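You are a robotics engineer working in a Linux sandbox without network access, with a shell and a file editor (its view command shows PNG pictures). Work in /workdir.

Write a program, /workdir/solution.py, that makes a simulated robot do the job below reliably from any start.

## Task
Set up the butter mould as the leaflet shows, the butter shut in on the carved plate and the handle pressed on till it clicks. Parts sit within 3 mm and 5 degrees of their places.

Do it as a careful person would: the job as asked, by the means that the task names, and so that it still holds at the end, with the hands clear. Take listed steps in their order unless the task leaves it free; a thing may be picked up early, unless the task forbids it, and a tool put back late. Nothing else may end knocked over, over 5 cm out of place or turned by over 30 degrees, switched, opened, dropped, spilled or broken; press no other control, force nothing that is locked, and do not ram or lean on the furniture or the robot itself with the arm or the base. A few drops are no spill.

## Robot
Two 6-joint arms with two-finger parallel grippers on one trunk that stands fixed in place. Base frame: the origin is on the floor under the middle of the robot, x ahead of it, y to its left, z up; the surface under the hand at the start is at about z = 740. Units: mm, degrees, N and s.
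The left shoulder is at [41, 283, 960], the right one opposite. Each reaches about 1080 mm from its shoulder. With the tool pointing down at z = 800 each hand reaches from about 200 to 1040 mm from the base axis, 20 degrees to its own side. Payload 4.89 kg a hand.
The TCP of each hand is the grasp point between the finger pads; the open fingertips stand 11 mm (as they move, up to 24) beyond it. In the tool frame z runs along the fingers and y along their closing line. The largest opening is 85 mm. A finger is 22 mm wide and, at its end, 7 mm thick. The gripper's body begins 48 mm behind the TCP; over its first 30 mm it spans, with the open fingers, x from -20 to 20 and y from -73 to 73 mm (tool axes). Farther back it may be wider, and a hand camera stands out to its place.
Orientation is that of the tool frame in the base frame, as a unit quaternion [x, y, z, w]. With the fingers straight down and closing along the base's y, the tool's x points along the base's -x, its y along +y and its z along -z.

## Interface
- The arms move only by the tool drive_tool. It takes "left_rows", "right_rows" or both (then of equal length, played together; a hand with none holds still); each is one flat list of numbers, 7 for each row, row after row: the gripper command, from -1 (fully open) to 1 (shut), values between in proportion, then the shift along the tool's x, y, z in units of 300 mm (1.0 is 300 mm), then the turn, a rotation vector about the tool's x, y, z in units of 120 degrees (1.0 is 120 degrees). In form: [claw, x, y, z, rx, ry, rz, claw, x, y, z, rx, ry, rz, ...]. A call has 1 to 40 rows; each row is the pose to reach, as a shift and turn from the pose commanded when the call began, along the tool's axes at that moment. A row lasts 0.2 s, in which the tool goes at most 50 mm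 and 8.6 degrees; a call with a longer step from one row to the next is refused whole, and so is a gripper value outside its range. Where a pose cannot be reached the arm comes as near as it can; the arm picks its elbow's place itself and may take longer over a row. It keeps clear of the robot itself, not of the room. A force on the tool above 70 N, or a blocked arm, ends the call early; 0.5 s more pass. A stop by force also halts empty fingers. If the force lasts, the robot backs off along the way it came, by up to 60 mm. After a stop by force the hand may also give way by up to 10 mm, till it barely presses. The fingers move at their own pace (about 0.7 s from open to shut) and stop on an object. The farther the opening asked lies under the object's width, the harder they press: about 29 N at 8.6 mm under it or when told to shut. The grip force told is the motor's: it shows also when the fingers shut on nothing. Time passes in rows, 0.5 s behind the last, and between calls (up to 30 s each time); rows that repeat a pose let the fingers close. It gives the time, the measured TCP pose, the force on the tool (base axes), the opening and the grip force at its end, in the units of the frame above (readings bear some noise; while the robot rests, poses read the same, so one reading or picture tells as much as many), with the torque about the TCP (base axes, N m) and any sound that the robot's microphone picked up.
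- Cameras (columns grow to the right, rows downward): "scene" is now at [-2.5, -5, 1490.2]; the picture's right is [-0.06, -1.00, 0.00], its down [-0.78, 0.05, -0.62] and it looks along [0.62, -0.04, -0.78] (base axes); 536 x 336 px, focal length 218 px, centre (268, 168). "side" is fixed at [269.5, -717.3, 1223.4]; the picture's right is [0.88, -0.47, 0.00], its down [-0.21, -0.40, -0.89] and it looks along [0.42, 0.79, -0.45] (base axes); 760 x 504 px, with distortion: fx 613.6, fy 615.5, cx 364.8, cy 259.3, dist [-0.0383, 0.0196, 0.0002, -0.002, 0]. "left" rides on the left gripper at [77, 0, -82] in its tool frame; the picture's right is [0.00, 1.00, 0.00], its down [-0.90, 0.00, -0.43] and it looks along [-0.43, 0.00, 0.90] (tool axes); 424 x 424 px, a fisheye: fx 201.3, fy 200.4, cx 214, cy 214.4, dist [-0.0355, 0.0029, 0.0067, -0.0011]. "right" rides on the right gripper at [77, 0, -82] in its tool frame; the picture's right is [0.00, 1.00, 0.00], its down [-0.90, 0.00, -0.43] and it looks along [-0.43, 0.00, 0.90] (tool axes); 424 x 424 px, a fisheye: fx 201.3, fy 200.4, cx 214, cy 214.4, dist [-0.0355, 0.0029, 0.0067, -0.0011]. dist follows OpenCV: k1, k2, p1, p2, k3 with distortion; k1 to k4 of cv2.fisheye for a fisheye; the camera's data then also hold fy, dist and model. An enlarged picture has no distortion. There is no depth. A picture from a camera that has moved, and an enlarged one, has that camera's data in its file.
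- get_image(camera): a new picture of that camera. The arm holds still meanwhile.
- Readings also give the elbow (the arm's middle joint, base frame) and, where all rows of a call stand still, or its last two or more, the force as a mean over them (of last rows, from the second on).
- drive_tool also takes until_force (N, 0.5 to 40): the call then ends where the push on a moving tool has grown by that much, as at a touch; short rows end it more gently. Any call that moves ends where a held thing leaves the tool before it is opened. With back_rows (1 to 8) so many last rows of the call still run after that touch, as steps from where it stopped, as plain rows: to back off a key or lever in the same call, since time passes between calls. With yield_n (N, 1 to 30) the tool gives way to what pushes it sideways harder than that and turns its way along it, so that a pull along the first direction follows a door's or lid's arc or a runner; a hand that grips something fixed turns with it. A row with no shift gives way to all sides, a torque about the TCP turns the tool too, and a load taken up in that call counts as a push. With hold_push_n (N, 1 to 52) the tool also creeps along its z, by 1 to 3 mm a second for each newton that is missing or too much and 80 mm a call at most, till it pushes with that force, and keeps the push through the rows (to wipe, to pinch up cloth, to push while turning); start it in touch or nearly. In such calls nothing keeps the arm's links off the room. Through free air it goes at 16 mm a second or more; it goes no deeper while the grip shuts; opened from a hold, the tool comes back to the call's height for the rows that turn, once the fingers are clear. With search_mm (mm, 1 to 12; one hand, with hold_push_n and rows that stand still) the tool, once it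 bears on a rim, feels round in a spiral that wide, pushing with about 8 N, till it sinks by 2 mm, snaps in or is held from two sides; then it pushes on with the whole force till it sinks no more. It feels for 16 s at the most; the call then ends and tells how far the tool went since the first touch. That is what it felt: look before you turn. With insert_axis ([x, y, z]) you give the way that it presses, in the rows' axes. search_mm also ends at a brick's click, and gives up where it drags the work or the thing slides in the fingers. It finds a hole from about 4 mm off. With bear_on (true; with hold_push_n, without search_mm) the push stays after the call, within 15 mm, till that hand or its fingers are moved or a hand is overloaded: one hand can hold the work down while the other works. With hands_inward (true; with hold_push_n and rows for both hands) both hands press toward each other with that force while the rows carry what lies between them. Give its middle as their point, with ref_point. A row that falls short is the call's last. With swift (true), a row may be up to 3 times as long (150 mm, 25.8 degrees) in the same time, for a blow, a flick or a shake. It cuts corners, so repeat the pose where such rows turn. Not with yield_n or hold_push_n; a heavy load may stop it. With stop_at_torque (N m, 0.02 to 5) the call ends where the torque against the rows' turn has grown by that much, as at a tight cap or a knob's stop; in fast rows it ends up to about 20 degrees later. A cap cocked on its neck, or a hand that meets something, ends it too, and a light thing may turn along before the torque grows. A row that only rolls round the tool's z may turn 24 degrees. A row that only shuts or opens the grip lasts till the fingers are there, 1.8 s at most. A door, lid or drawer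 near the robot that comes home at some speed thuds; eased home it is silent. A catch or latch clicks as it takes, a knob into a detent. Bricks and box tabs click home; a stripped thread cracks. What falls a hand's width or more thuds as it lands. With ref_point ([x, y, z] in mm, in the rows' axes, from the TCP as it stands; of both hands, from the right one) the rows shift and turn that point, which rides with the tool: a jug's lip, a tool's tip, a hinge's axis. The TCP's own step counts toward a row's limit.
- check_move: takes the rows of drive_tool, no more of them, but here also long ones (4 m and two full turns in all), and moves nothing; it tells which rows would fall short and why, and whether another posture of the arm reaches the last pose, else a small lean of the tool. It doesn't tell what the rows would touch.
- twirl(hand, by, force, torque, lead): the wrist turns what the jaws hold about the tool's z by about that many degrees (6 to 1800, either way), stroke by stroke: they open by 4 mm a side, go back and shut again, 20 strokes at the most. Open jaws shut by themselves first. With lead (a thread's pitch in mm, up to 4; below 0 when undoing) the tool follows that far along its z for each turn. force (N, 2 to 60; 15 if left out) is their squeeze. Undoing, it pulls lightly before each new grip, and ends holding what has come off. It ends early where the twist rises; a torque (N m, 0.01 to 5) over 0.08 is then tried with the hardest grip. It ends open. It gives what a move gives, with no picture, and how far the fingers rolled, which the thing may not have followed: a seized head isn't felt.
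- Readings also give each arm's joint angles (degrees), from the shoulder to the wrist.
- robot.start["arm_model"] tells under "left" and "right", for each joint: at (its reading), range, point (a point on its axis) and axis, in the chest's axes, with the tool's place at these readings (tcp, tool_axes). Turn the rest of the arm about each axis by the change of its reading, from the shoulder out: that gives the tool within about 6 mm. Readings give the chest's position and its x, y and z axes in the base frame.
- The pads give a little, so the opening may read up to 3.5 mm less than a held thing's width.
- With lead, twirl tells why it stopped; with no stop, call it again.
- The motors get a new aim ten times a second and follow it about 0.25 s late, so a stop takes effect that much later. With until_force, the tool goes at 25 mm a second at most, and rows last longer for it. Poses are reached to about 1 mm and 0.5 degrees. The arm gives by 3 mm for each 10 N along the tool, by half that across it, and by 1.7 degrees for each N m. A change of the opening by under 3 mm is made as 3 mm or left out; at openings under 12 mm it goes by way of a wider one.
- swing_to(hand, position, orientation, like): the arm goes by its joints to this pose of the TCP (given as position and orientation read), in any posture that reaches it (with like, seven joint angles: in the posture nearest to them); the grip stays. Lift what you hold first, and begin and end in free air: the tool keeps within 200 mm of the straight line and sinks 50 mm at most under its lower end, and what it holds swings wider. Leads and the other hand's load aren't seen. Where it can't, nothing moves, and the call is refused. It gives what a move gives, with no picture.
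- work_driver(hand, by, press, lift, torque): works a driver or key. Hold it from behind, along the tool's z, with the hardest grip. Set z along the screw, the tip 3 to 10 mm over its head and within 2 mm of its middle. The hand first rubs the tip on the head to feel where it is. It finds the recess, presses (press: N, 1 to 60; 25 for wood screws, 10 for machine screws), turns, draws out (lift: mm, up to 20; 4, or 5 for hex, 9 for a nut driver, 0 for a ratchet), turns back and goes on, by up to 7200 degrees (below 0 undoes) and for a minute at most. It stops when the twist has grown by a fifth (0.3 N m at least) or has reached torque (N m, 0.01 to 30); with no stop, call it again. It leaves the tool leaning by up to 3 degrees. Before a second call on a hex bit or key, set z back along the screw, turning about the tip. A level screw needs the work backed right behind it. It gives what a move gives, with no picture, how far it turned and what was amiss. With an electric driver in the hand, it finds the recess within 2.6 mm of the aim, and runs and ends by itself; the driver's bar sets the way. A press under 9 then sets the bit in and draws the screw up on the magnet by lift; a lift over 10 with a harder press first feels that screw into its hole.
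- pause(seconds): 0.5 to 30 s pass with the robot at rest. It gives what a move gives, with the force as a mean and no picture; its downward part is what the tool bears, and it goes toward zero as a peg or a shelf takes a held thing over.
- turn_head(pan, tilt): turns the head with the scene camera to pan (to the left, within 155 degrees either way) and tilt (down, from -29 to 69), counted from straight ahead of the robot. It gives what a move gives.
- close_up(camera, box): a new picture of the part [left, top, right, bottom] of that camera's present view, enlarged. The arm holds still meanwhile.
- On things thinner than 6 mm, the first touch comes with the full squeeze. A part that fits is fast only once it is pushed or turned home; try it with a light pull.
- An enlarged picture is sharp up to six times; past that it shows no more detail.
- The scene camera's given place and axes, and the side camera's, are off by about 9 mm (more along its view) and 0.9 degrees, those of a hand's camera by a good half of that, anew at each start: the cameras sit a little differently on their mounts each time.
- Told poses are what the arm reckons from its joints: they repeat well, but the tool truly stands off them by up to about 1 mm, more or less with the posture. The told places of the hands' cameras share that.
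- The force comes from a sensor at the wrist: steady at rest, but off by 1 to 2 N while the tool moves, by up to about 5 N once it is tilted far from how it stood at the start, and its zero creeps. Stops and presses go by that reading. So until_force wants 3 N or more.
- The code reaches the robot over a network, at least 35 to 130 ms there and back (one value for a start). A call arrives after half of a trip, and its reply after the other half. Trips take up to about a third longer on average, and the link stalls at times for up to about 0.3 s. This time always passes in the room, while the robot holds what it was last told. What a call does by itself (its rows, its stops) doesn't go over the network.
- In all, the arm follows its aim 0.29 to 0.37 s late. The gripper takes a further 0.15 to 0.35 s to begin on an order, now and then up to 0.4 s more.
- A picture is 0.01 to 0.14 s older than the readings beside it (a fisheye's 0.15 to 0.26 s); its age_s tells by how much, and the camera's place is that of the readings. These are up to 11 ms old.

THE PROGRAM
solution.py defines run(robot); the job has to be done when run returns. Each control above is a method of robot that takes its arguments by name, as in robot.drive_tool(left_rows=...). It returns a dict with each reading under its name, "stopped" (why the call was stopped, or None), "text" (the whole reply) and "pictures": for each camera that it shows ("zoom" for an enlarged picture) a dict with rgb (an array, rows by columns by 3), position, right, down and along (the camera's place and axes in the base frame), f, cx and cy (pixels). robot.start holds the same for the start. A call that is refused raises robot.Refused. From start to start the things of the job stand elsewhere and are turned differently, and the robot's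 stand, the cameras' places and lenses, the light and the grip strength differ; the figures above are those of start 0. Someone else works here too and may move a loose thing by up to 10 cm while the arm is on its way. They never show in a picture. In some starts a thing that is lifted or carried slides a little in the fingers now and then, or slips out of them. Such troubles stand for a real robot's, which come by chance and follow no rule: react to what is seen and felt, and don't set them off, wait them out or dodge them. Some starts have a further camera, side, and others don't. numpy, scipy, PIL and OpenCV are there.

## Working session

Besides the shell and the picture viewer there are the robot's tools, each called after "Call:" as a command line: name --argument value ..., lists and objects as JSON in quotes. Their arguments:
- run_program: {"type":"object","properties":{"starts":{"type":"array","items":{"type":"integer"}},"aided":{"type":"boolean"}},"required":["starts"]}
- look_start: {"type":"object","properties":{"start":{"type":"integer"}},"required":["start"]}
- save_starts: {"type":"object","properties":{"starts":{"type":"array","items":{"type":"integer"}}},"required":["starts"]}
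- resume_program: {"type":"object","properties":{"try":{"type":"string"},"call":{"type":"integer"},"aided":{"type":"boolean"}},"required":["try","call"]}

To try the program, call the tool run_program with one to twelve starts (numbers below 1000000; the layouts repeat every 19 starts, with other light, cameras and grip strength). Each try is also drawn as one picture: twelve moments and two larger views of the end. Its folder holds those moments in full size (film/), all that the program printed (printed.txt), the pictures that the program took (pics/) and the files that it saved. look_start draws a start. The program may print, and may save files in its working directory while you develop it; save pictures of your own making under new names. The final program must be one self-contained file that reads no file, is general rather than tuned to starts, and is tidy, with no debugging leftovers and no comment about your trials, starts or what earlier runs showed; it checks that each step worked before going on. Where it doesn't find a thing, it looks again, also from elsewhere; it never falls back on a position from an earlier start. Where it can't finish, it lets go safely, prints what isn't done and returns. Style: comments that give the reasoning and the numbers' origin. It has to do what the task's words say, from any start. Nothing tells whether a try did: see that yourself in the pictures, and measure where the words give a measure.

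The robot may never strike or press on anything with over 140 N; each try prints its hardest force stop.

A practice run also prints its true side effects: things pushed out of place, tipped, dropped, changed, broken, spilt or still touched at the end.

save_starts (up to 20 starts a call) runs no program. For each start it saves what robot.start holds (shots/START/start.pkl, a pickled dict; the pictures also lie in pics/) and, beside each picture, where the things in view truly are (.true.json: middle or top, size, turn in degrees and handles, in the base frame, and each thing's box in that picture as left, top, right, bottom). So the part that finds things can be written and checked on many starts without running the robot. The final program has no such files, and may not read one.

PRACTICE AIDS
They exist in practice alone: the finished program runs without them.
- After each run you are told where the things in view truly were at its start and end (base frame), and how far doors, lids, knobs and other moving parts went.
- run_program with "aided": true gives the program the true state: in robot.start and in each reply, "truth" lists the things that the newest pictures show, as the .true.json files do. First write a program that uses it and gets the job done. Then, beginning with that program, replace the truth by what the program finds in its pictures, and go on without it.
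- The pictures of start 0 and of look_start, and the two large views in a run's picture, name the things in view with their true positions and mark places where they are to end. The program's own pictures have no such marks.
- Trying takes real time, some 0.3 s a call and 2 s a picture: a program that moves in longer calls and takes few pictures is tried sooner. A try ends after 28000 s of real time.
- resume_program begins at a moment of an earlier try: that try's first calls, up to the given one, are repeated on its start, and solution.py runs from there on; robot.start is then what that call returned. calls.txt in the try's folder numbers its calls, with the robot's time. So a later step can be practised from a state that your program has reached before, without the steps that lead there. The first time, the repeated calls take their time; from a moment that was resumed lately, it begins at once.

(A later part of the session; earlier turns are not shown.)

```bash
cd /workdir && ls && wc -l src/*.py && cat src/a_geometry.py src/b_things.py
```

```text
__pycache__
build.py
cal_left_cam.pkl
cal_left_tool.pkl
cal_right_cam.pkl
cal_right_tool.pkl
dev.py
devrun.py
draw.py
exp1.py
exp2.py
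exp3.py
exp4.py
exp5.py
harness.py
load.py
pics
runs
shots
solution.py
src
src_v1
start0
t1.py
t2.py
t3.py
t4.py
t5.py
t6.py
t7.py
t8.py
v
vis0.py
  219 src/a_geometry.py
  102 src/b_things.py
  341 src/c_vision.py
  162 src/d_hand.py
  189 src/e_plan.py
  189 src/f_job.py
 1202 total
import itertools
from dataclasses import dataclass
from functools import cache, cached_property

import cv2
import numpy as np
from scipy.spatial import ConvexHull
from scipy.spatial.transform import Rotation

# ---------------------------------------------------------------- poses (4 x 4, mm)

X, Y, Z = np.eye(3)
DOWN = np.diag([-1.0, 1.0, -1.0])        # fingers down, closing along y, camera toward the robot
inv = np.linalg.inv


def turn(axis, degrees):
    return Rotation.from_rotvec(np.radians(degrees) * np.asarray(axis, float)).as_matrix()


def pose(p=(0, 0, 0), R=np.eye(3)):
    T = np.eye(4)
    T[:3, :3], T[:3, 3] = R, p
    return T


def twist(x):
    """The pose for a shift (mm) and a rotation vector (radians)."""
    return pose(x[:3], Rotation.from_rotvec(x[3:]).as_matrix())


def untwist(T):
    return np.r_[T[:3, 3], Rotation.from_matrix(T[:3, :3]).as_rotvec()]


def moved(T, shift):
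    return pose(shift) @ T


def apply(T, points):
    return np.asarray(points, float) @ T[:3, :3].T + T[:3, 3]


def unit(v):
    return v / (np.linalg.norm(v, axis=-1, keepdims=True) + 1e-12)


def dot(a, b):
    return (a * b).sum(-1)


def angle(a, b):
    return np.degrees(np.arccos(np.clip(unit(a) @ unit(b), -1, 1)))


def apart(A, B):
    """Distance (mm) and angle (degrees) between two poses."""
    x = untwist(inv(A) @ B)
    return np.linalg.norm(x[:3]), np.degrees(np.linalg.norm(x[3:]))


def swing(a, b):
    """The least rotation that takes direction a to direction b."""
    axis = np.cross(a, b)
    if np.linalg.norm(axis) < 1e-9:
        axis = np.cross(a, X if abs(a[0]) < 0.9 else Y)
    return turn(unit(axis), angle(a, b))


def tool_down(yaw=0.0, pitch=0.0):
    """Tool axes; a negative pitch leans the hand away from its camera, which then rides on top."""
    return turn(Z, yaw) @ DOWN @ turn(Y, -pitch)


def lean_and_yaw(R):
    """Splits tool axes into a lean from the vertical (rotation vector) and a yaw (degrees)."""
    lean = swing(-Z, R[:, 2])
    flat = lean.T @ R @ DOWN
    return Rotation.from_matrix(lean).as_rotvec(), np.degrees(np.arctan2(flat[1, 0], flat[0, 0]))


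def line(start, goal, step=45.0, degrees=8.0):
    """Tool poses along a straight line. The yaw never wraps, which keeps the wrist off its stops."""
    (lean0, yaw0), (lean1, yaw1) = lean_and_yaw(start[:3, :3]), lean_and_yaw(goal[:3, :3])
    shift = goal[:3, 3] - start[:3, 3]
    turning = np.degrees(np.linalg.norm(lean1 - lean0)) + abs(yaw1 - yaw0)
    count = int(np.ceil(max(np.linalg.norm(shift) / step, turning / degrees, 1)))
    return [pose(start[:3, 3] + t * shift, Rotation.from_rotvec(lean0 + t * (lean1 - lean0)).as_matrix()
                 @ tool_down(yaw0 + t * (yaw1 - yaw0))) for t in np.arange(1, count + 1) / count]


def grid(*axes):
    return np.stack(np.meshgrid(*axes, indexing="ij"), -1).reshape(-1, len(axes))


# ---------------------------------------------------------------- shapes

def block(low, high):
    """A convex solid as outward normals and offsets."""
    return np.vstack([np.eye(3), -np.eye(3)]), np.r_[high, np.negative(low)].astype(float)


def wire(low, high, spacing=7.0):
    """Points along the twelve edges of a block."""
    runs = [np.linspace(a, b, int((b - a) / spacing) + 2) for a, b in zip(low, high)]
    return np.vstack([grid(*(run if i == axis else run[[0, -1]] for i, run in enumerate(runs)))
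                      for axis in range(3)])


class Shape:
    """A thing's edges, as samples to look for in pictures, and the convex solids that it fills."""

    def __init__(self, spacing=4.0):
        self.samples = np.zeros((0, 14))     # point, direction, both faces' normals, rounding, smooth
        self.solids, self.spacing = [], spacing

    @property
    def points(self):
        return self.samples[:, :3]

    @cached_property
    def core(self):
        """A lattice of points well inside the thing."""
        low, high = self.points.min(0), self.points.max(0)
        lattice = grid(*(np.linspace(a + 3, b - 3, int((b - a) / 6) + 2) for a, b in zip(low, high)))
        return lattice[depth_in([(self, np.eye(4))], lattice) > 2]

    @cached_property
    def hull(self):
        return self.points[ConvexHull(self.points).vertices]

    def around(self, T, margin):
        """The corners of a box about the thing, larger by this margin."""
        return apply(T, grid(*zip(self.points.min(0) - margin, self.points.max(0) + margin)))

    def edge(self, a, b, n1, n2, rounding=0.0, smooth=False):
        a, b = np.array(a, float), np.array(b, float)
        count = max(1, round(np.linalg.norm(b - a) / (2.5 if smooth else self.spacing)))
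        rows = [np.r_[a + (b - a) * (i + 1) / (count + 1), unit(b - a), n1, n2, rounding, smooth]
                for i in range(count)]
        self.samples = np.vstack([self.samples, rows])

    def prism(self, outline, width, rounding):
        """Edges of an anticlockwise outline in x and z, drawn out to this width along y."""
        corners = np.array([(x, 0, z) for x, z in outline], float)
        normals = unit(np.cross(Y, np.roll(corners, -1, 0) - corners))
        half = Y * width / 2
        for i, a in enumerate(corners):
            b = corners[(i + 1) % len(corners)]
            for side in (-1, 1):
                self.edge(a + side * half, b + side * half, normals[i], side * Y, rounding)
            if np.cross(normals[i - 1], normals[i])[1] < 0:       # hollow corners show poorly
                self.edge(a - half, a + half, normals[i - 1], normals[i], rounding)
        return self

    def box(self, length, width, foot, top, rounding):
        x = length / 2
        self.solids.append(block((-x, -width / 2, foot), (x, width / 2, top)))
        return self.prism([(-x, foot), (x, foot), (x, top), (-x, top)], width, rounding)

    def lathe(self, profile, sides=40):
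        """A turned body about z from its (radius, z) profile, listed from the foot up."""
        profile = np.array(profile, float)
        steps = np.diff(profile, axis=0)
        slopes = np.vstack([(0, -1), unit(np.c_[steps[:, 1], -steps[:, 0]]), (0, 1)])
        spokes = [turn(Z, a)[:, 0] for a in np.arange(2 * sides) * 180 / sides]

        def at(pair, k):
            return pair[0] * spokes[k % (2 * sides)] + pair[1] * Z

        for i, ring in enumerate(profile):
            for k in range(0, 2 * sides, 2):
                if slopes[i][0] * slopes[i + 1][1] > slopes[i][1] * slopes[i + 1][0]:
                    self.edge(at(ring, k - 1), at(ring, k + 1), at(slopes[i], k), at(slopes[i + 1], k))
                if i:
                    self.edge(at(profile[i - 1], k), at(ring, k), at(slopes[i], k - 1),
                              at(slopes[i], k + 1), smooth=True)
            if i and steps[i - 1][1] > 0:
                normals = np.array([at(slopes[i], k) for k in range(0, 2 * sides, 4)] + [Z, -Z])
                self.solids.append((normals, np.r_[np.full(sides // 2, slopes[i] @ ring),
                                                   ring[1], -profile[i - 1][1]]))
        return self


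def wall(length, height, slot_at, slots_up):
    """A 10 mm board with two slots, 11 mm wide and 28 mm deep, in its top or bottom edge."""
    x, z = length / 2, height / 2
    a, b, floor = slot_at + 5.5, slot_at - 5.5, z - 28
    outline = np.array([(-x, -z), (x, -z), (x, z), (a, z), (a, floor), (b, floor), (b, z),
                        (-b, z), (-b, floor), (-a, floor), (-a, z), (-x, z)])
    sign = 1 if slots_up else -1
    shape = Shape().prism(sign * outline, 10, 0.8)
    for x0, x1, z0, z1 in ((-x, x, -z, floor), (-x, -a, floor, z), (-b, b, floor, z), (a, x, floor, z)):
        z0, z1 = sorted((sign * z0, sign * z1))
        shape.solids.append(block((x0, -5, z0), (x1, 5, z1)))
    return shape


def depth_in(things, points):
    """How deep each point lies in any of these (shape, pose) things; outside it is negative."""
    depth = np.full(len(points), -1e3)
    for shape, T in things:
        local = apply(inv(T), points)
        for normals, offsets in shape.solids:
            depth = np.maximum(depth, (offsets - local @ normals.T).min(1))
    return depth


def hidden(things, points, eye, grow):
    """Which points these (shape, pose) things, grown by so many mm, hide from the eye."""
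    result = np.zeros(len(points), bool)
    for shape, T in things:
        start = apply(inv(T), points)
        ray = apply(inv(T), eye) - start
        for normals, offsets in shape.solids:
            rate = ray @ normals.T + 1e-9
            cross = (offsets + grow - start @ normals.T) / rate
            result |= np.where(rate < 0, cross, 0).max(1) < np.where(rate > 0, cross, 1).min(1)
    return result


# ---------------------------------------------------------------- the things, by their measured sizes

def tip_reach(gap):
    """How far the fingertips stand beyond the TCP; measured by touching a flat top."""
    return np.interp(gap, (0, 25, 38, 46, 60, 85), (24, 23.8, 22.5, 21.6, 18.8, 10.8))


@cache
def gripper(gap, camera=True):
    """The hand in its own frame, a little oversize: fingertips, linkages, body, wrist and camera."""
    tip, half = tip_reach(gap), gap / 2
    span = 64 + 9 * gap / 85
    blocks = [((-20, -span, -78), (20, span, -48)), ((-40, -45, -200), (40, 45, -78))]
    for side in (-1, 1):
        for x, inner, outer, z0, z1 in ((11, half, half + 8, tip - 14, tip),
                                        (11, half, half + 14, tip - 38, tip - 14),
                                        (19, max(half - 6, 0), min(half + 38, span), -48, tip - 36)):
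            y0, y1 = sorted((side * inner, side * outer))
            blocks.append(((-x, y0, z0), (x, y1, z1)))
    if camera:
        blocks.append(((40, -25, -135), (102, 25, -74)))
    shape = Shape()
    shape.solids = [block(*corners) for corners in blocks]
    shape.samples = np.vstack([wire(*corners) for corners in blocks])
    return shape


# The slab's frame is the middle of its top, with the grooves along y and x away from the robot.
SLAB = Shape().box(125, 180, -26, 0, 0)
BOARD_Z, TABLE_Z = -26, -38
PLATE = Shape().box(90, 46, -1, 9, 0.8).box(60, 24, -9, -1, 0.8)
SIDE = wall(150, 68, 51, True)
END = wall(104, 56, 29, False)
BUTTER = Shape().box(89, 45, -17, 17, 2.5)
PRESSER = Shape().box(90, 46, -19, 3, 1.5).lathe([(6, 3), (6, 17.5), (4.5, 19)], 20)
HANDLE = Shape().lathe([(13, -21), (13, -1), (19, 5), (19, 15), (11, 21)])


class Kind:
    """A kind of part. Its frame: x along its length, y across it, z up as it sits in the mould.

    colour: ranges of log(red / green), log(blue / green) and log(green), against the slab's white.
    rests: the ways it can lie on a flat top, as (rotation, yaw after which it looks the same).
    grips: (closing axis, width, place of the middle along that axis).
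    entry: how far above its seat it first meets the mould; fall: how far above it may be let go."""

    def __init__(self, name, shape, colour, rests, grips=(), entry=0, fall=0.0):
        self.name, self.shape, self.colour, self.rests = name, shape, colour, rests
        self.grips, self.entry, self.fall = grips, entry, fall
        self.soft, self.round = shape is BUTTER, shape is HANDLE

    def likenesses(self):
        """The rotations that leave it as it was; a round part's in steps."""
        spins = [turn(Z, a) for a in range(0, 360, 15 if self.round else 180)]
        return spins + [R @ turn(X, 180) for R in spins if self.soft]


UPRIGHT, OVERTURNED = (np.eye(3), 180), (turn(X, 180), 180)
ON_FACE, ON_END = (turn(X, 90), 360), (turn(Y, 90), 360)
WHITE = ((-0.12, 0.12), (-0.15, 0.15), (-0.5, 0.5))
BEECH = ((0.17, 0.32), (-0.58, -0.3), (-1.3, -0.15))
CHERRY = ((0.32, 0.5), (-0.62, -0.36), (-1.7, -0.5))
WALNUT = ((0.4, 0.62), (-0.85, -0.45), (-2.0, -0.7))
YELLOW = ((0.0, 0.12), (-0.75, -0.35), (-0.7, 0.3))

MARBLE_SLAB = Kind("slab", SLAB, WHITE, [UPRIGHT])
CARVED_PLATE = Kind("carved plate", PLATE, CHERRY, [UPRIGHT, OVERTURNED, ON_FACE, ON_END],
                    [(Y, 46, 0), (Z, 10, 4), (Z, 18, 0)], entry=8)
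LONG_SIDE = Kind("long side", SIDE, BEECH, [UPRIGHT, ON_FACE, ON_END, OVERTURNED],
                 [(Y, 10, 0), (Z, 68, 0)], entry=12)
SHORT_END = Kind("short end", END, WALNUT, [UPRIGHT, ON_FACE, ON_END, OVERTURNED],
                 [(Y, 10, 0), (Z, 56, 0)], entry=56)
# The fingers don't fit between the walls, so butter and presser slide the last bit down between them.
BUTTER_PAT = Kind("butter", BUTTER, YELLOW, [UPRIGHT, (turn(X, 90), 180), (turn(Y, 90), 180)],
                  [(Y, 45, 0), (Z, 34, 0)], entry=46, fall=28)
# Overturned, the presser leans on its peg and a long or a short edge.
MOULD_PRESSER = Kind("presser", PRESSER, BEECH,
                     [UPRIGHT, ON_FACE, ON_END, (turn(X, 139), 360), (turn(Y, 158), 360)],
                     [(Y, 46, 0), (Z, 22, -8)], entry=12, fall=4)
# On its side the handle lies on the rims of its foot and its head, 14 degrees off the level.
PRESSER_HANDLE = Kind("handle", HANDLE, CHERRY, [(np.eye(3), 1), (turn(Y, 76), 360), (turn(X, 180), 1)],
                      [(Y, 38, 0), (Y, 26, 0)], entry=16)

# The leaflet's steps in its order, with each part's seat in the slab's frame.
ALONG = turn(Z, 90)
STEPS = [(CARVED_PLATE, pose((0, 0, 1), ALONG)),
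         (LONG_SIDE, pose((29, 0, 22), ALONG)), (LONG_SIDE, pose((-29, 0, 22), ALONG)),
         (SHORT_END, pose((0, -51, 28))), (SHORT_END, pose((0, 51, 28))),
         (BUTTER_PAT, pose((0, 0, 27), ALONG)),
         (MOULD_PRESSER, pose((0, 0, 63), ALONG)),
         (PRESSER_HANDLE, pose((0, 0, 87)))]

# What stands about the mould and is only to be kept clear of. Each has its frame on the table top.
TABLE = Shape(500).box(3000, 3000, -50, 0, 0)
BOARD = Shape(8).box(300, 600, 0, 12, 0)
COUNTER = Shape(8).box(600, 600, 120, 160, 0)
COUNTER.solids = [block((-304, -304, 0), (304, 304, 164))]
LEAFLET = Shape(8).prism([(0, 0), (2, 0), (182, 260), (180, 260)], 420, 0)
LEAFLET.solids = [(np.array([(-0.82, 0, 0.57), X, Y, -Y, Z, -Z]), np.array([3, 188, 215, 215, 265, 0]))]
RACKS = {LONG_SIDE: Shape().box(160, 60, 0, 12, 0), SHORT_END: Shape().box(116, 60, 0, 12, 0)}
```

```bash
cd /workdir && cat src/c_vision.py
```

```text
# ---------------------------------------------------------------- pictures and model fitting

def camera_axes(picture):
    axes = np.array([picture["right"], picture["down"], picture["along"]]).T
    return Rotation.from_matrix(axes).as_matrix()


def project(lens, camera, points):
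    """Pixels of base-frame points, for a plain or a fisheye lens; far outside for those behind it."""
    q = apply(inv(camera), points)
    if lens.get("model") == "fisheye":
        radius = np.hypot(q[..., 0], q[..., 1]) + 1e-9
        theta = np.arctan2(radius, q[..., 2])
        scale = theta * np.polyval(np.r_[lens["dist"][::-1], 1], theta ** 2) / radius
    else:
        scale = 1 / np.maximum(q[..., 2], 1e-3)
    return q[..., :2] * scale[..., None] * (lens["f"], lens.get("fy", lens["f"])) + (lens["cx"], lens["cy"])


def sample(image, pixels, how=cv2.INTER_LINEAR):
    return cv2.remap(image, pixels.astype(np.float32), None, how, borderMode=cv2.BORDER_REPLICATE)


def blur(image, sigma):
    return cv2.GaussianBlur(image, (0, 0), sigma)


def contrast_image(rgb):
    """Brightness and two colour ratios; shadows leave the ratios alone, so real edges count more."""
    r, g, b = cv2.split(blur(rgb.astype(np.float32), 0.8))
    light = (r + g + b) / 3
    gain = 150 / (light + 30)
    return cv2.merge([light, blur((r - g) * gain, 0.6) * 1.5, blur(((r + g) / 2 - b) * gain, 0.6)])


def edge_field(image, sigma, floor):
    """Edge direction as (cos, sin) of its doubled angle; the length saturates above this contrast."""
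    smooth = blur(image, sigma)
    gx, gy = (cv2.Sobel(smooth, -1, dx, 1 - dx, scale=sigma / 8) for dx in (1, 0))
    xx, yy, xy = dot(gx, gx), dot(gy, gy), dot(gx, gy)
    return cv2.merge([xx - yy, 2 * xy]) / (xx + yy + floor ** 2)[..., None]


class View:
    """An undistorted picture, the place of its camera, the hand that was in it, and its white."""

    def __init__(self, picture, camera, hand=(), white=None):
        self.lens, self.camera, self.hand = picture, camera, list(hand)
        self.rgb = picture["rgb"]
        self.white = np.percentile(self.rgb, 98) if white is None else white
        self.image = contrast_image(self.rgb)
        self.fields, self.tints = {}, {}

    @property
    def eye(self):
        return self.camera[:3, 3]

    def pixels(self, points):
        return project(self.lens, self.camera, points)

    def inside(self, pixels, margin=3):
        size = np.array(self.rgb.shape[1::-1])
        return ((pixels > margin) & (pixels < size - 1 - margin)).all(-1)

    def scale(self, point):
        """Pixels to the mm at this point."""
        return self.lens["f"] / max(20.0, (point - self.eye) @ self.camera[:3, 2])

    def field(self, sigma):
        sigma = float(np.clip(round(sigma), 1, 6))
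        if sigma not in self.fields:
            self.fields[sigma] = edge_field(self.image, sigma, 2.5)
        return self.fields[sigma]

    def tint(self, colour):
        """How well each pixel matches the colour, from 0 to 1."""
        if colour not in self.tints:
            r, g, b = cv2.split(np.log(blur(self.rgb.astype(np.float32), 1.0) / self.white + 0.01))
            miss = sum(((value - np.clip(value, *span)) / slack) ** 2
                       for value, span, slack in zip((r - g, b - g, g), colour, (0.05, 0.09, 0.25)))
            self.tints[colour] = np.exp(-miss).astype(np.float32)
        return self.tints[colour]

    @cached_property
    def unhindered(self):
        """1 for the pixels that look past the hand."""
        rows, columns = self.rgb.shape[:2]
        pixels = grid(np.linspace(0, rows, 50), np.linspace(0, columns, 50))[:, ::-1]
        rays = np.c_[(pixels - (self.lens["cx"], self.lens["cy"])) / self.lens["f"], np.ones(len(pixels))]
        free = ~hidden(self.hand, apply(self.camera, 300 * rays), self.eye, 1.0)
        return cv2.resize(free.reshape(50, 50).astype(np.float32), (columns, rows))

    def shows(self, points, others=()):
        """Which of the points are in the picture and not hidden."""
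        return (self.inside(self.pixels(points)) & ~hidden(others, points, self.eye, -0.5)
                & ~hidden(self.hand, points, self.eye, 1.0))

    def edges(self, shape, T, others=()):
        """The shape's edge samples that show: points, their normals in the picture, which are outline."""
        s = shape.samples
        points = apply(T, s[:, :3])
        along, n1, n2 = (s[:, i:i + 3] @ T[:3, :3].T for i in (3, 6, 9))
        ray = unit(self.eye - points)
        f1, f2 = dot(n1, ray), dot(n2, ray)
        outline = (f1 > 0) != (f2 > 0)
        # A crease beside a face seen at a glancing angle merges with the outline next to it.
        keep = outline | ((np.minimum(f1, f2) > 0.2) & (s[:, 13] == 0))
        # A rounded edge shows where the ray grazes it, or as a crease half way round it.
        graze = unit(np.cross(along, ray))
        out = np.where(outline[:, None], graze * np.sign(dot(graze, n1 + n2))[:, None], unit(n1 + n2))
        points += s[:, 12:13] * (out - n1 - n2)
        keep &= self.inside(self.pixels(points))
        points, along, out, outline = points[keep], along[keep], out[keep], outline[keep]
        keep = self.shows(points, others) & ~hidden([(shape, T)], points + 1.3 * out, self.eye, 0)
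        points = points[keep]
        tangent = unit(self.pixels(points + along[keep]) - self.pixels(points))
        return points, tangent[:, ::-1] * (-1, 1), outline[keep]

    def find_edges(self, pixels, normals, reach):
        """Offset (pixels) and contrast of the best edge within reach across each expected one."""
        step = max(0.5, reach / 24)
        offsets = np.arange(-np.ceil(reach / step) - 2, np.ceil(reach / step) + 2.5) * step
        line = pixels[:, None] + offsets[:, None] * normals[:, None]
        tangent = normals[:, None, ::-1] * (-1, 1)
        profile = sum(sample(self.image, line + k * tangent) for k in (-3, -1.5, 0, 1.5, 3)) / 5
        slope = np.linalg.norm(profile[:, 2:] - profile[:, :-2], axis=2) / (2 * step)
        before, here, after = slope[:, :-2], slope[:, 1:-1], slope[:, 2:]
        offsets = offsets[2:-2]
        merit = np.sqrt(here) * np.exp(-(offsets / reach) ** 2) * ((here >= before) & (here > after))
        best = np.arange(len(pixels)), merit.argmax(1)
        a, b, c = before[best], here[best], after[best]
        vertex = np.clip(0.5 * (a - c) / np.minimum(a - 2 * b + c, -1e-6), -1, 1)
        return offsets[best[1]] + vertex * step, b * (merit[best] > 0)

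    def misfit(self, shape, T, others, reach):
        """For each edge sample: point, gradient, offset (mm) to the edge seen, weight, outline or not.

        The gradient tells how the offset shrinks as the point moves."""
        points, normals, outline = self.edges(shape, T, others)
        if not len(points):
            return points, points, *np.zeros((2, 0)), outline
        pixels, scale = self.pixels(points), self.scale(T[:3, 3])
        offset, contrast = self.find_edges(pixels, normals, max(2.0, reach * scale))
        gradient = np.stack([dot(self.pixels(points + 0.1 * axis) - pixels, normals)
                             for axis in np.eye(3)], 1) / (0.1 * scale)
        # Grain and wood figure give slopes of 1 to 2 levels a pixel, a true edge 3 and far more.
        weight = np.clip((contrast - 1) / 2, 0, 1)
        return points, gradient, offset / scale, weight, outline


def robust(offset, weight, outline, reach):
    """Least-squares weights: creases are less exact than outlines, and far offsets are other edges."""
    return weight * np.where(outline, 1, 0.3) / (1 + (offset / (0.3 * reach)) ** 2) ** 2


def slide(views, shape, T, others, directions, reach, step=2.0):
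    """Tries all shifts along two directions; gives the best edge score and its pose."""
    span = np.arange(-reach, reach + 0.1, step)
    shifts = grid(span, span) @ np.array(directions)
    total, count = np.zeros(len(shifts)), 0.0
    for view in views:
        points, normals, outline = view.edges(shape, T, others)
        if len(points):
            thin = slice(None, None, 1 + len(points) // 120)
            points, (nx, ny), weight = points[thin], normals[thin].T, np.where(outline[thin], 1, 0.4)
            pixels = view.pixels(points + shifts[:, None])
            found = sample(view.field(0.4 * step * view.scale(T[:3, 3])), pixels)
            total += (dot(found, np.c_[nx * nx - ny * ny, 2 * nx * ny]) * view.inside(pixels)) @ weight
            count += weight.sum()
    total = total / (count + 5) - 0.05 * np.linalg.norm(shifts, axis=1) / reach
    return total.max(), moved(T, shifts[total.argmax()])


def evidence(views, shape, T, others=(), within=0.7):
    """The share of the outline that lies on picture edges, and a count of all edges for and against."""
    found, outlined, count = 0.0, 0, 0.0
    for view in views:
        _, _, offset, weight, outline = view.misfit(shape, T, others, 2 * within)
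        near = weight * (np.abs(offset) < max(within, 1 / view.scale(T[:3, 3])))
        found, outlined = found + near[outline].sum(), outlined + outline.sum()
        count += (1.7 * near - 0.7) @ np.where(outline, 1, 0.5)
    return found / max(outlined, 15), count


def support(views, shape, T, others=(), within=0.7):
    return evidence(views, shape, T, others, within)[0]


def colour_match(views, kind, T, others=()):
    """How well the colour where the part should show is its own, from 0 to 1."""
    points, values = apply(T, kind.shape.core), []
    for view in views:
        shown = points[view.shows(points, others)]
        if len(shown):
            values += list(sample(view.tint(kind.colour), view.pixels(shown)[None])[0])
    return sum(values) / max(len(values), 5)


def fit(views, shape, T, others=(), freedom=(20, 20, 20, 20, 20, 20), reach=5.0, axes=None):
    """Draws the shape onto the pictures' edges (Gauss-Newton) and gives its pose.

    freedom: the expected errors of T along and about its own or the given axes, in mm and degrees."""
    basis = np.kron(np.eye(2), np.eye(3) if axes is None else T[:3, :3].T @ axes)
    stiffness = basis / np.r_[freedom[:3], np.radians(freedom[3:])] ** 2 @ basis.T
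    start = T
    for reach in np.geomspace(reach, 1.0, 9):
        H, b = stiffness.copy(), -stiffness @ untwist(inv(start) @ T)
        for view in views:
            points, gradient, offset, weight, outline = view.misfit(shape, T, others, reach)
            gradient = gradient @ T[:3, :3]
            J = np.c_[gradient, np.cross(apply(inv(T), points), gradient)]
            weighted = J.T * robust(offset, weight, outline, reach) / (0.6 * reach) ** 2
            H, b = H + weighted @ J, b + weighted @ offset
        T = T @ twist(np.linalg.solve(H, b))
    return T


def fit_mount(views, slab):
    """Finds how a hand camera sits on its mount, and the level slab's pose, from views of the slab."""
    told = [view.camera for view in views]
    # Expected errors: 5 mm and 0.6 degrees for the mount; the slab may shift and yaw, but is level.
    stiffness = np.diag(1 / np.r_[5, 5, 5, [0.01] * 3, 30, 30, 30, 1e-5, 1e-5, 0.2] ** 2)
    x = np.zeros(12)
    for reach in np.r_[np.geomspace(12, 1, 12), 1]:
        H, b = stiffness.copy(), -stiffness @ x
        T = slab @ twist(x[6:])
        for view, camera in zip(views, told):
            view.camera = camera @ twist(x[:6])
            points, gradient, offset, weight, outline = view.misfit(SLAB, T, (), reach)
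            J = []
            for frame, sign in ((view.camera, -1), (T, 1)):
                local = sign * gradient @ frame[:3, :3]
                J += [local, np.cross(apply(inv(frame), points), local)]
            J = np.hstack(J)
            weighted = J.T * robust(offset, weight, outline, reach) / (0.6 * reach) ** 2
            H, b = H + weighted @ J, b + weighted @ offset
        x += np.linalg.solve(H, b)
    return twist(x[:6]), slab @ twist(x[6:])


# ---------------------------------------------------------------- searching pictures for a part

CELL = 2.5          # mm; the search runs on a plan view with this grid


def plan_view(views, colour, centre, radius, z):
    """Edge directions and colour match on a level plane, as the mean over the views that see it."""
    span = np.arange(-radius, radius, CELL)
    points = grid(centre[0] + span, centre[1] + span, [z]).reshape(len(span), len(span), 3)
    total, count = 0.0, 0.0
    for view in views:
        pixels = view.pixels(points)
        seen = (view.inside(pixels, 5) * sample(view.unhindered, pixels))[..., None]
        smooth = blur(view.image, 0.4 * CELL * view.scale(np.r_[centre[:2], z]))
        field = edge_field(sample(smooth, pixels), 1.1, 3.0)
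        total, count = total + seen * np.dstack([field, sample(view.tint(colour), pixels)]), count + seen
    return cv2.split((total / np.maximum(count, 1)).astype(np.float32))


def top_outline(shape, R):
    """The upper outline of a shape in this attitude, seen from above: points and outward normals."""
    points, along, n1, n2 = (shape.samples[:, i:i + 3] @ R.T for i in (0, 3, 6, 9))
    keep = ((n1[:, 2] > 0.05) != (n2[:, 2] > 0.05)) & (np.abs(along[:, 2]) < 0.8)
    keep &= ~hidden([(shape, pose(R=R))], points + 1.3 * unit(n1 + n2), 1e5 * Z, 0)
    keep &= np.abs(points[:, 2] - np.median(points[keep, 2])) < 12
    normals = unit(np.cross(along, Z))
    return points[keep], (normals * np.sign(dot(normals, n1 + n2))[:, None])[keep]


def stencil(points, normals, core, half):
    """Weights for a plan view: edges on the outline, the colour inside it and not just outside."""
    weights = np.zeros((3, 2 * half + 1, 2 * half + 1), np.float32)
    across, down = normals[:, 1], normals[:, 0]
    for where, channel, values in ((points, 0, across ** 2 - down ** 2), (points, 1, 2 * across * down),
                                   (core, 2, 0.6), (points + 6 * normals, 2, -0.3)):
        rows, columns = np.round(where[:, :2].T / CELL).astype(int) + half
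        np.add.at(weights, (channel, rows, columns), values / len(where))
    return weights


def candidates(views, kind, centre, radius, levels, rests):
    """Rough poses of a part that rests on one of these levels near the centre, the likeliest first."""
    shape = kind.shape
    half = int(np.linalg.norm(shape.points, axis=1).max() / CELL) + 4
    found, plans = [], {}
    for (rest, period), level in itertools.product(rests, levels):
        points, normals = top_outline(shape, rest)
        z = level - (shape.points @ rest[2]).min()
        top = 3 * round((z + np.median(points[:, 2])) / 3)
        if top not in plans:
            plans[top] = plan_view(views, kind.colour, centre, radius + half * CELL, top)
        # From one yaw to the next the far end of the outline moves by two cells.
        count = int(np.radians(period) * np.abs(points[:, :2]).max() / (2 * CELL)) + 1
        yaws = [turn(Z, a) for a in np.linspace(0, period, count, endpoint=False)]
        stencils = (stencil(points @ R.T, normals @ R.T, shape.core @ (R @ rest).T, half) for R in yaws)
        scores = np.array([sum(cv2.matchTemplate(*pair, cv2.TM_CCORR) for pair in zip(plans[top], weights))
                           for weights in stencils])
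        best = scores.max(0)
        peaks = np.argwhere(best == cv2.dilate(best, np.ones((11, 11))))
        for row, column in peaks[np.argsort(-best[tuple(peaks.T)])[:5]]:
            place = (centre[0] - radius + CELL * row, centre[1] - radius + CELL * column, z)
            found.append((best[row, column], pose(place, yaws[scores[:, row, column].argmax()] @ rest)))
    return [T for _, T in sorted(found, key=lambda pair: -pair[0])]


def refine(views, shape, T, others):
    """The best fit from a rough pose, which may miss that the part lies askew over some edge."""
    along = max((T[:3, i] * (1, 1, 0) for i in range(3)), key=np.linalg.norm)
    tilts = [turn(unit(axis), degrees) for axis in (along, np.cross(Z, along)) for degrees in (-26, -13, 13, 26)]
    level, *askew = (slide(views, shape, pose(T[:3, 3], R @ T[:3, :3]), others, (X, Y), 7.5, 2.5)
                     for R in [np.eye(3)] + tilts)
    fits = [fit(views, shape, start, others, reach=4) for _, start in (level, max(askew, key=lambda pair: pair[0]))]
    return max(fits, key=lambda T: evidence(views, shape, T, others)[1])


def could_lie(shape, T, others):
    """Whether the part would touch something there, yet not stick in it. Racks have slots."""
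    solid = [thing for thing in others if thing[0] not in RACKS.values()]
    return depth_in(solid, apply(T, shape.core)).max() < 2 and depth_in(others, apply(T, shape.points)).max() > -5


def locate(views, kind, centre, radius, levels, others, rests, ruled_out=()):
    """The pose near the centre that the pictures bear out best, or None."""
    best, best_merit, tried = None, 0.0, 0
    for T in candidates(views, kind, centre, radius, levels, rests):
        near = [view for view in views if view.inside(view.pixels(T[:3, 3]), 25)]
        if (any(np.linalg.norm((T[:3, 3] - place)[:2]) < 15 for place in ruled_out)
                or colour_match(near, kind, T, others) < 0.25):
            continue
        T = refine(near, kind.shape, T, others)
        share, count = evidence(near, kind.shape, T, others)
        colour = colour_match(near, kind, T, others)
        merit = count * colour / len(near)
        if share > 0.5 and colour > 0.45 and merit > best_merit and could_lie(kind.shape, T, others):
            best, best_merit = T, merit
        tried += 1
        if tried >= (6 if best is not None else 16):
            break
    return best
```

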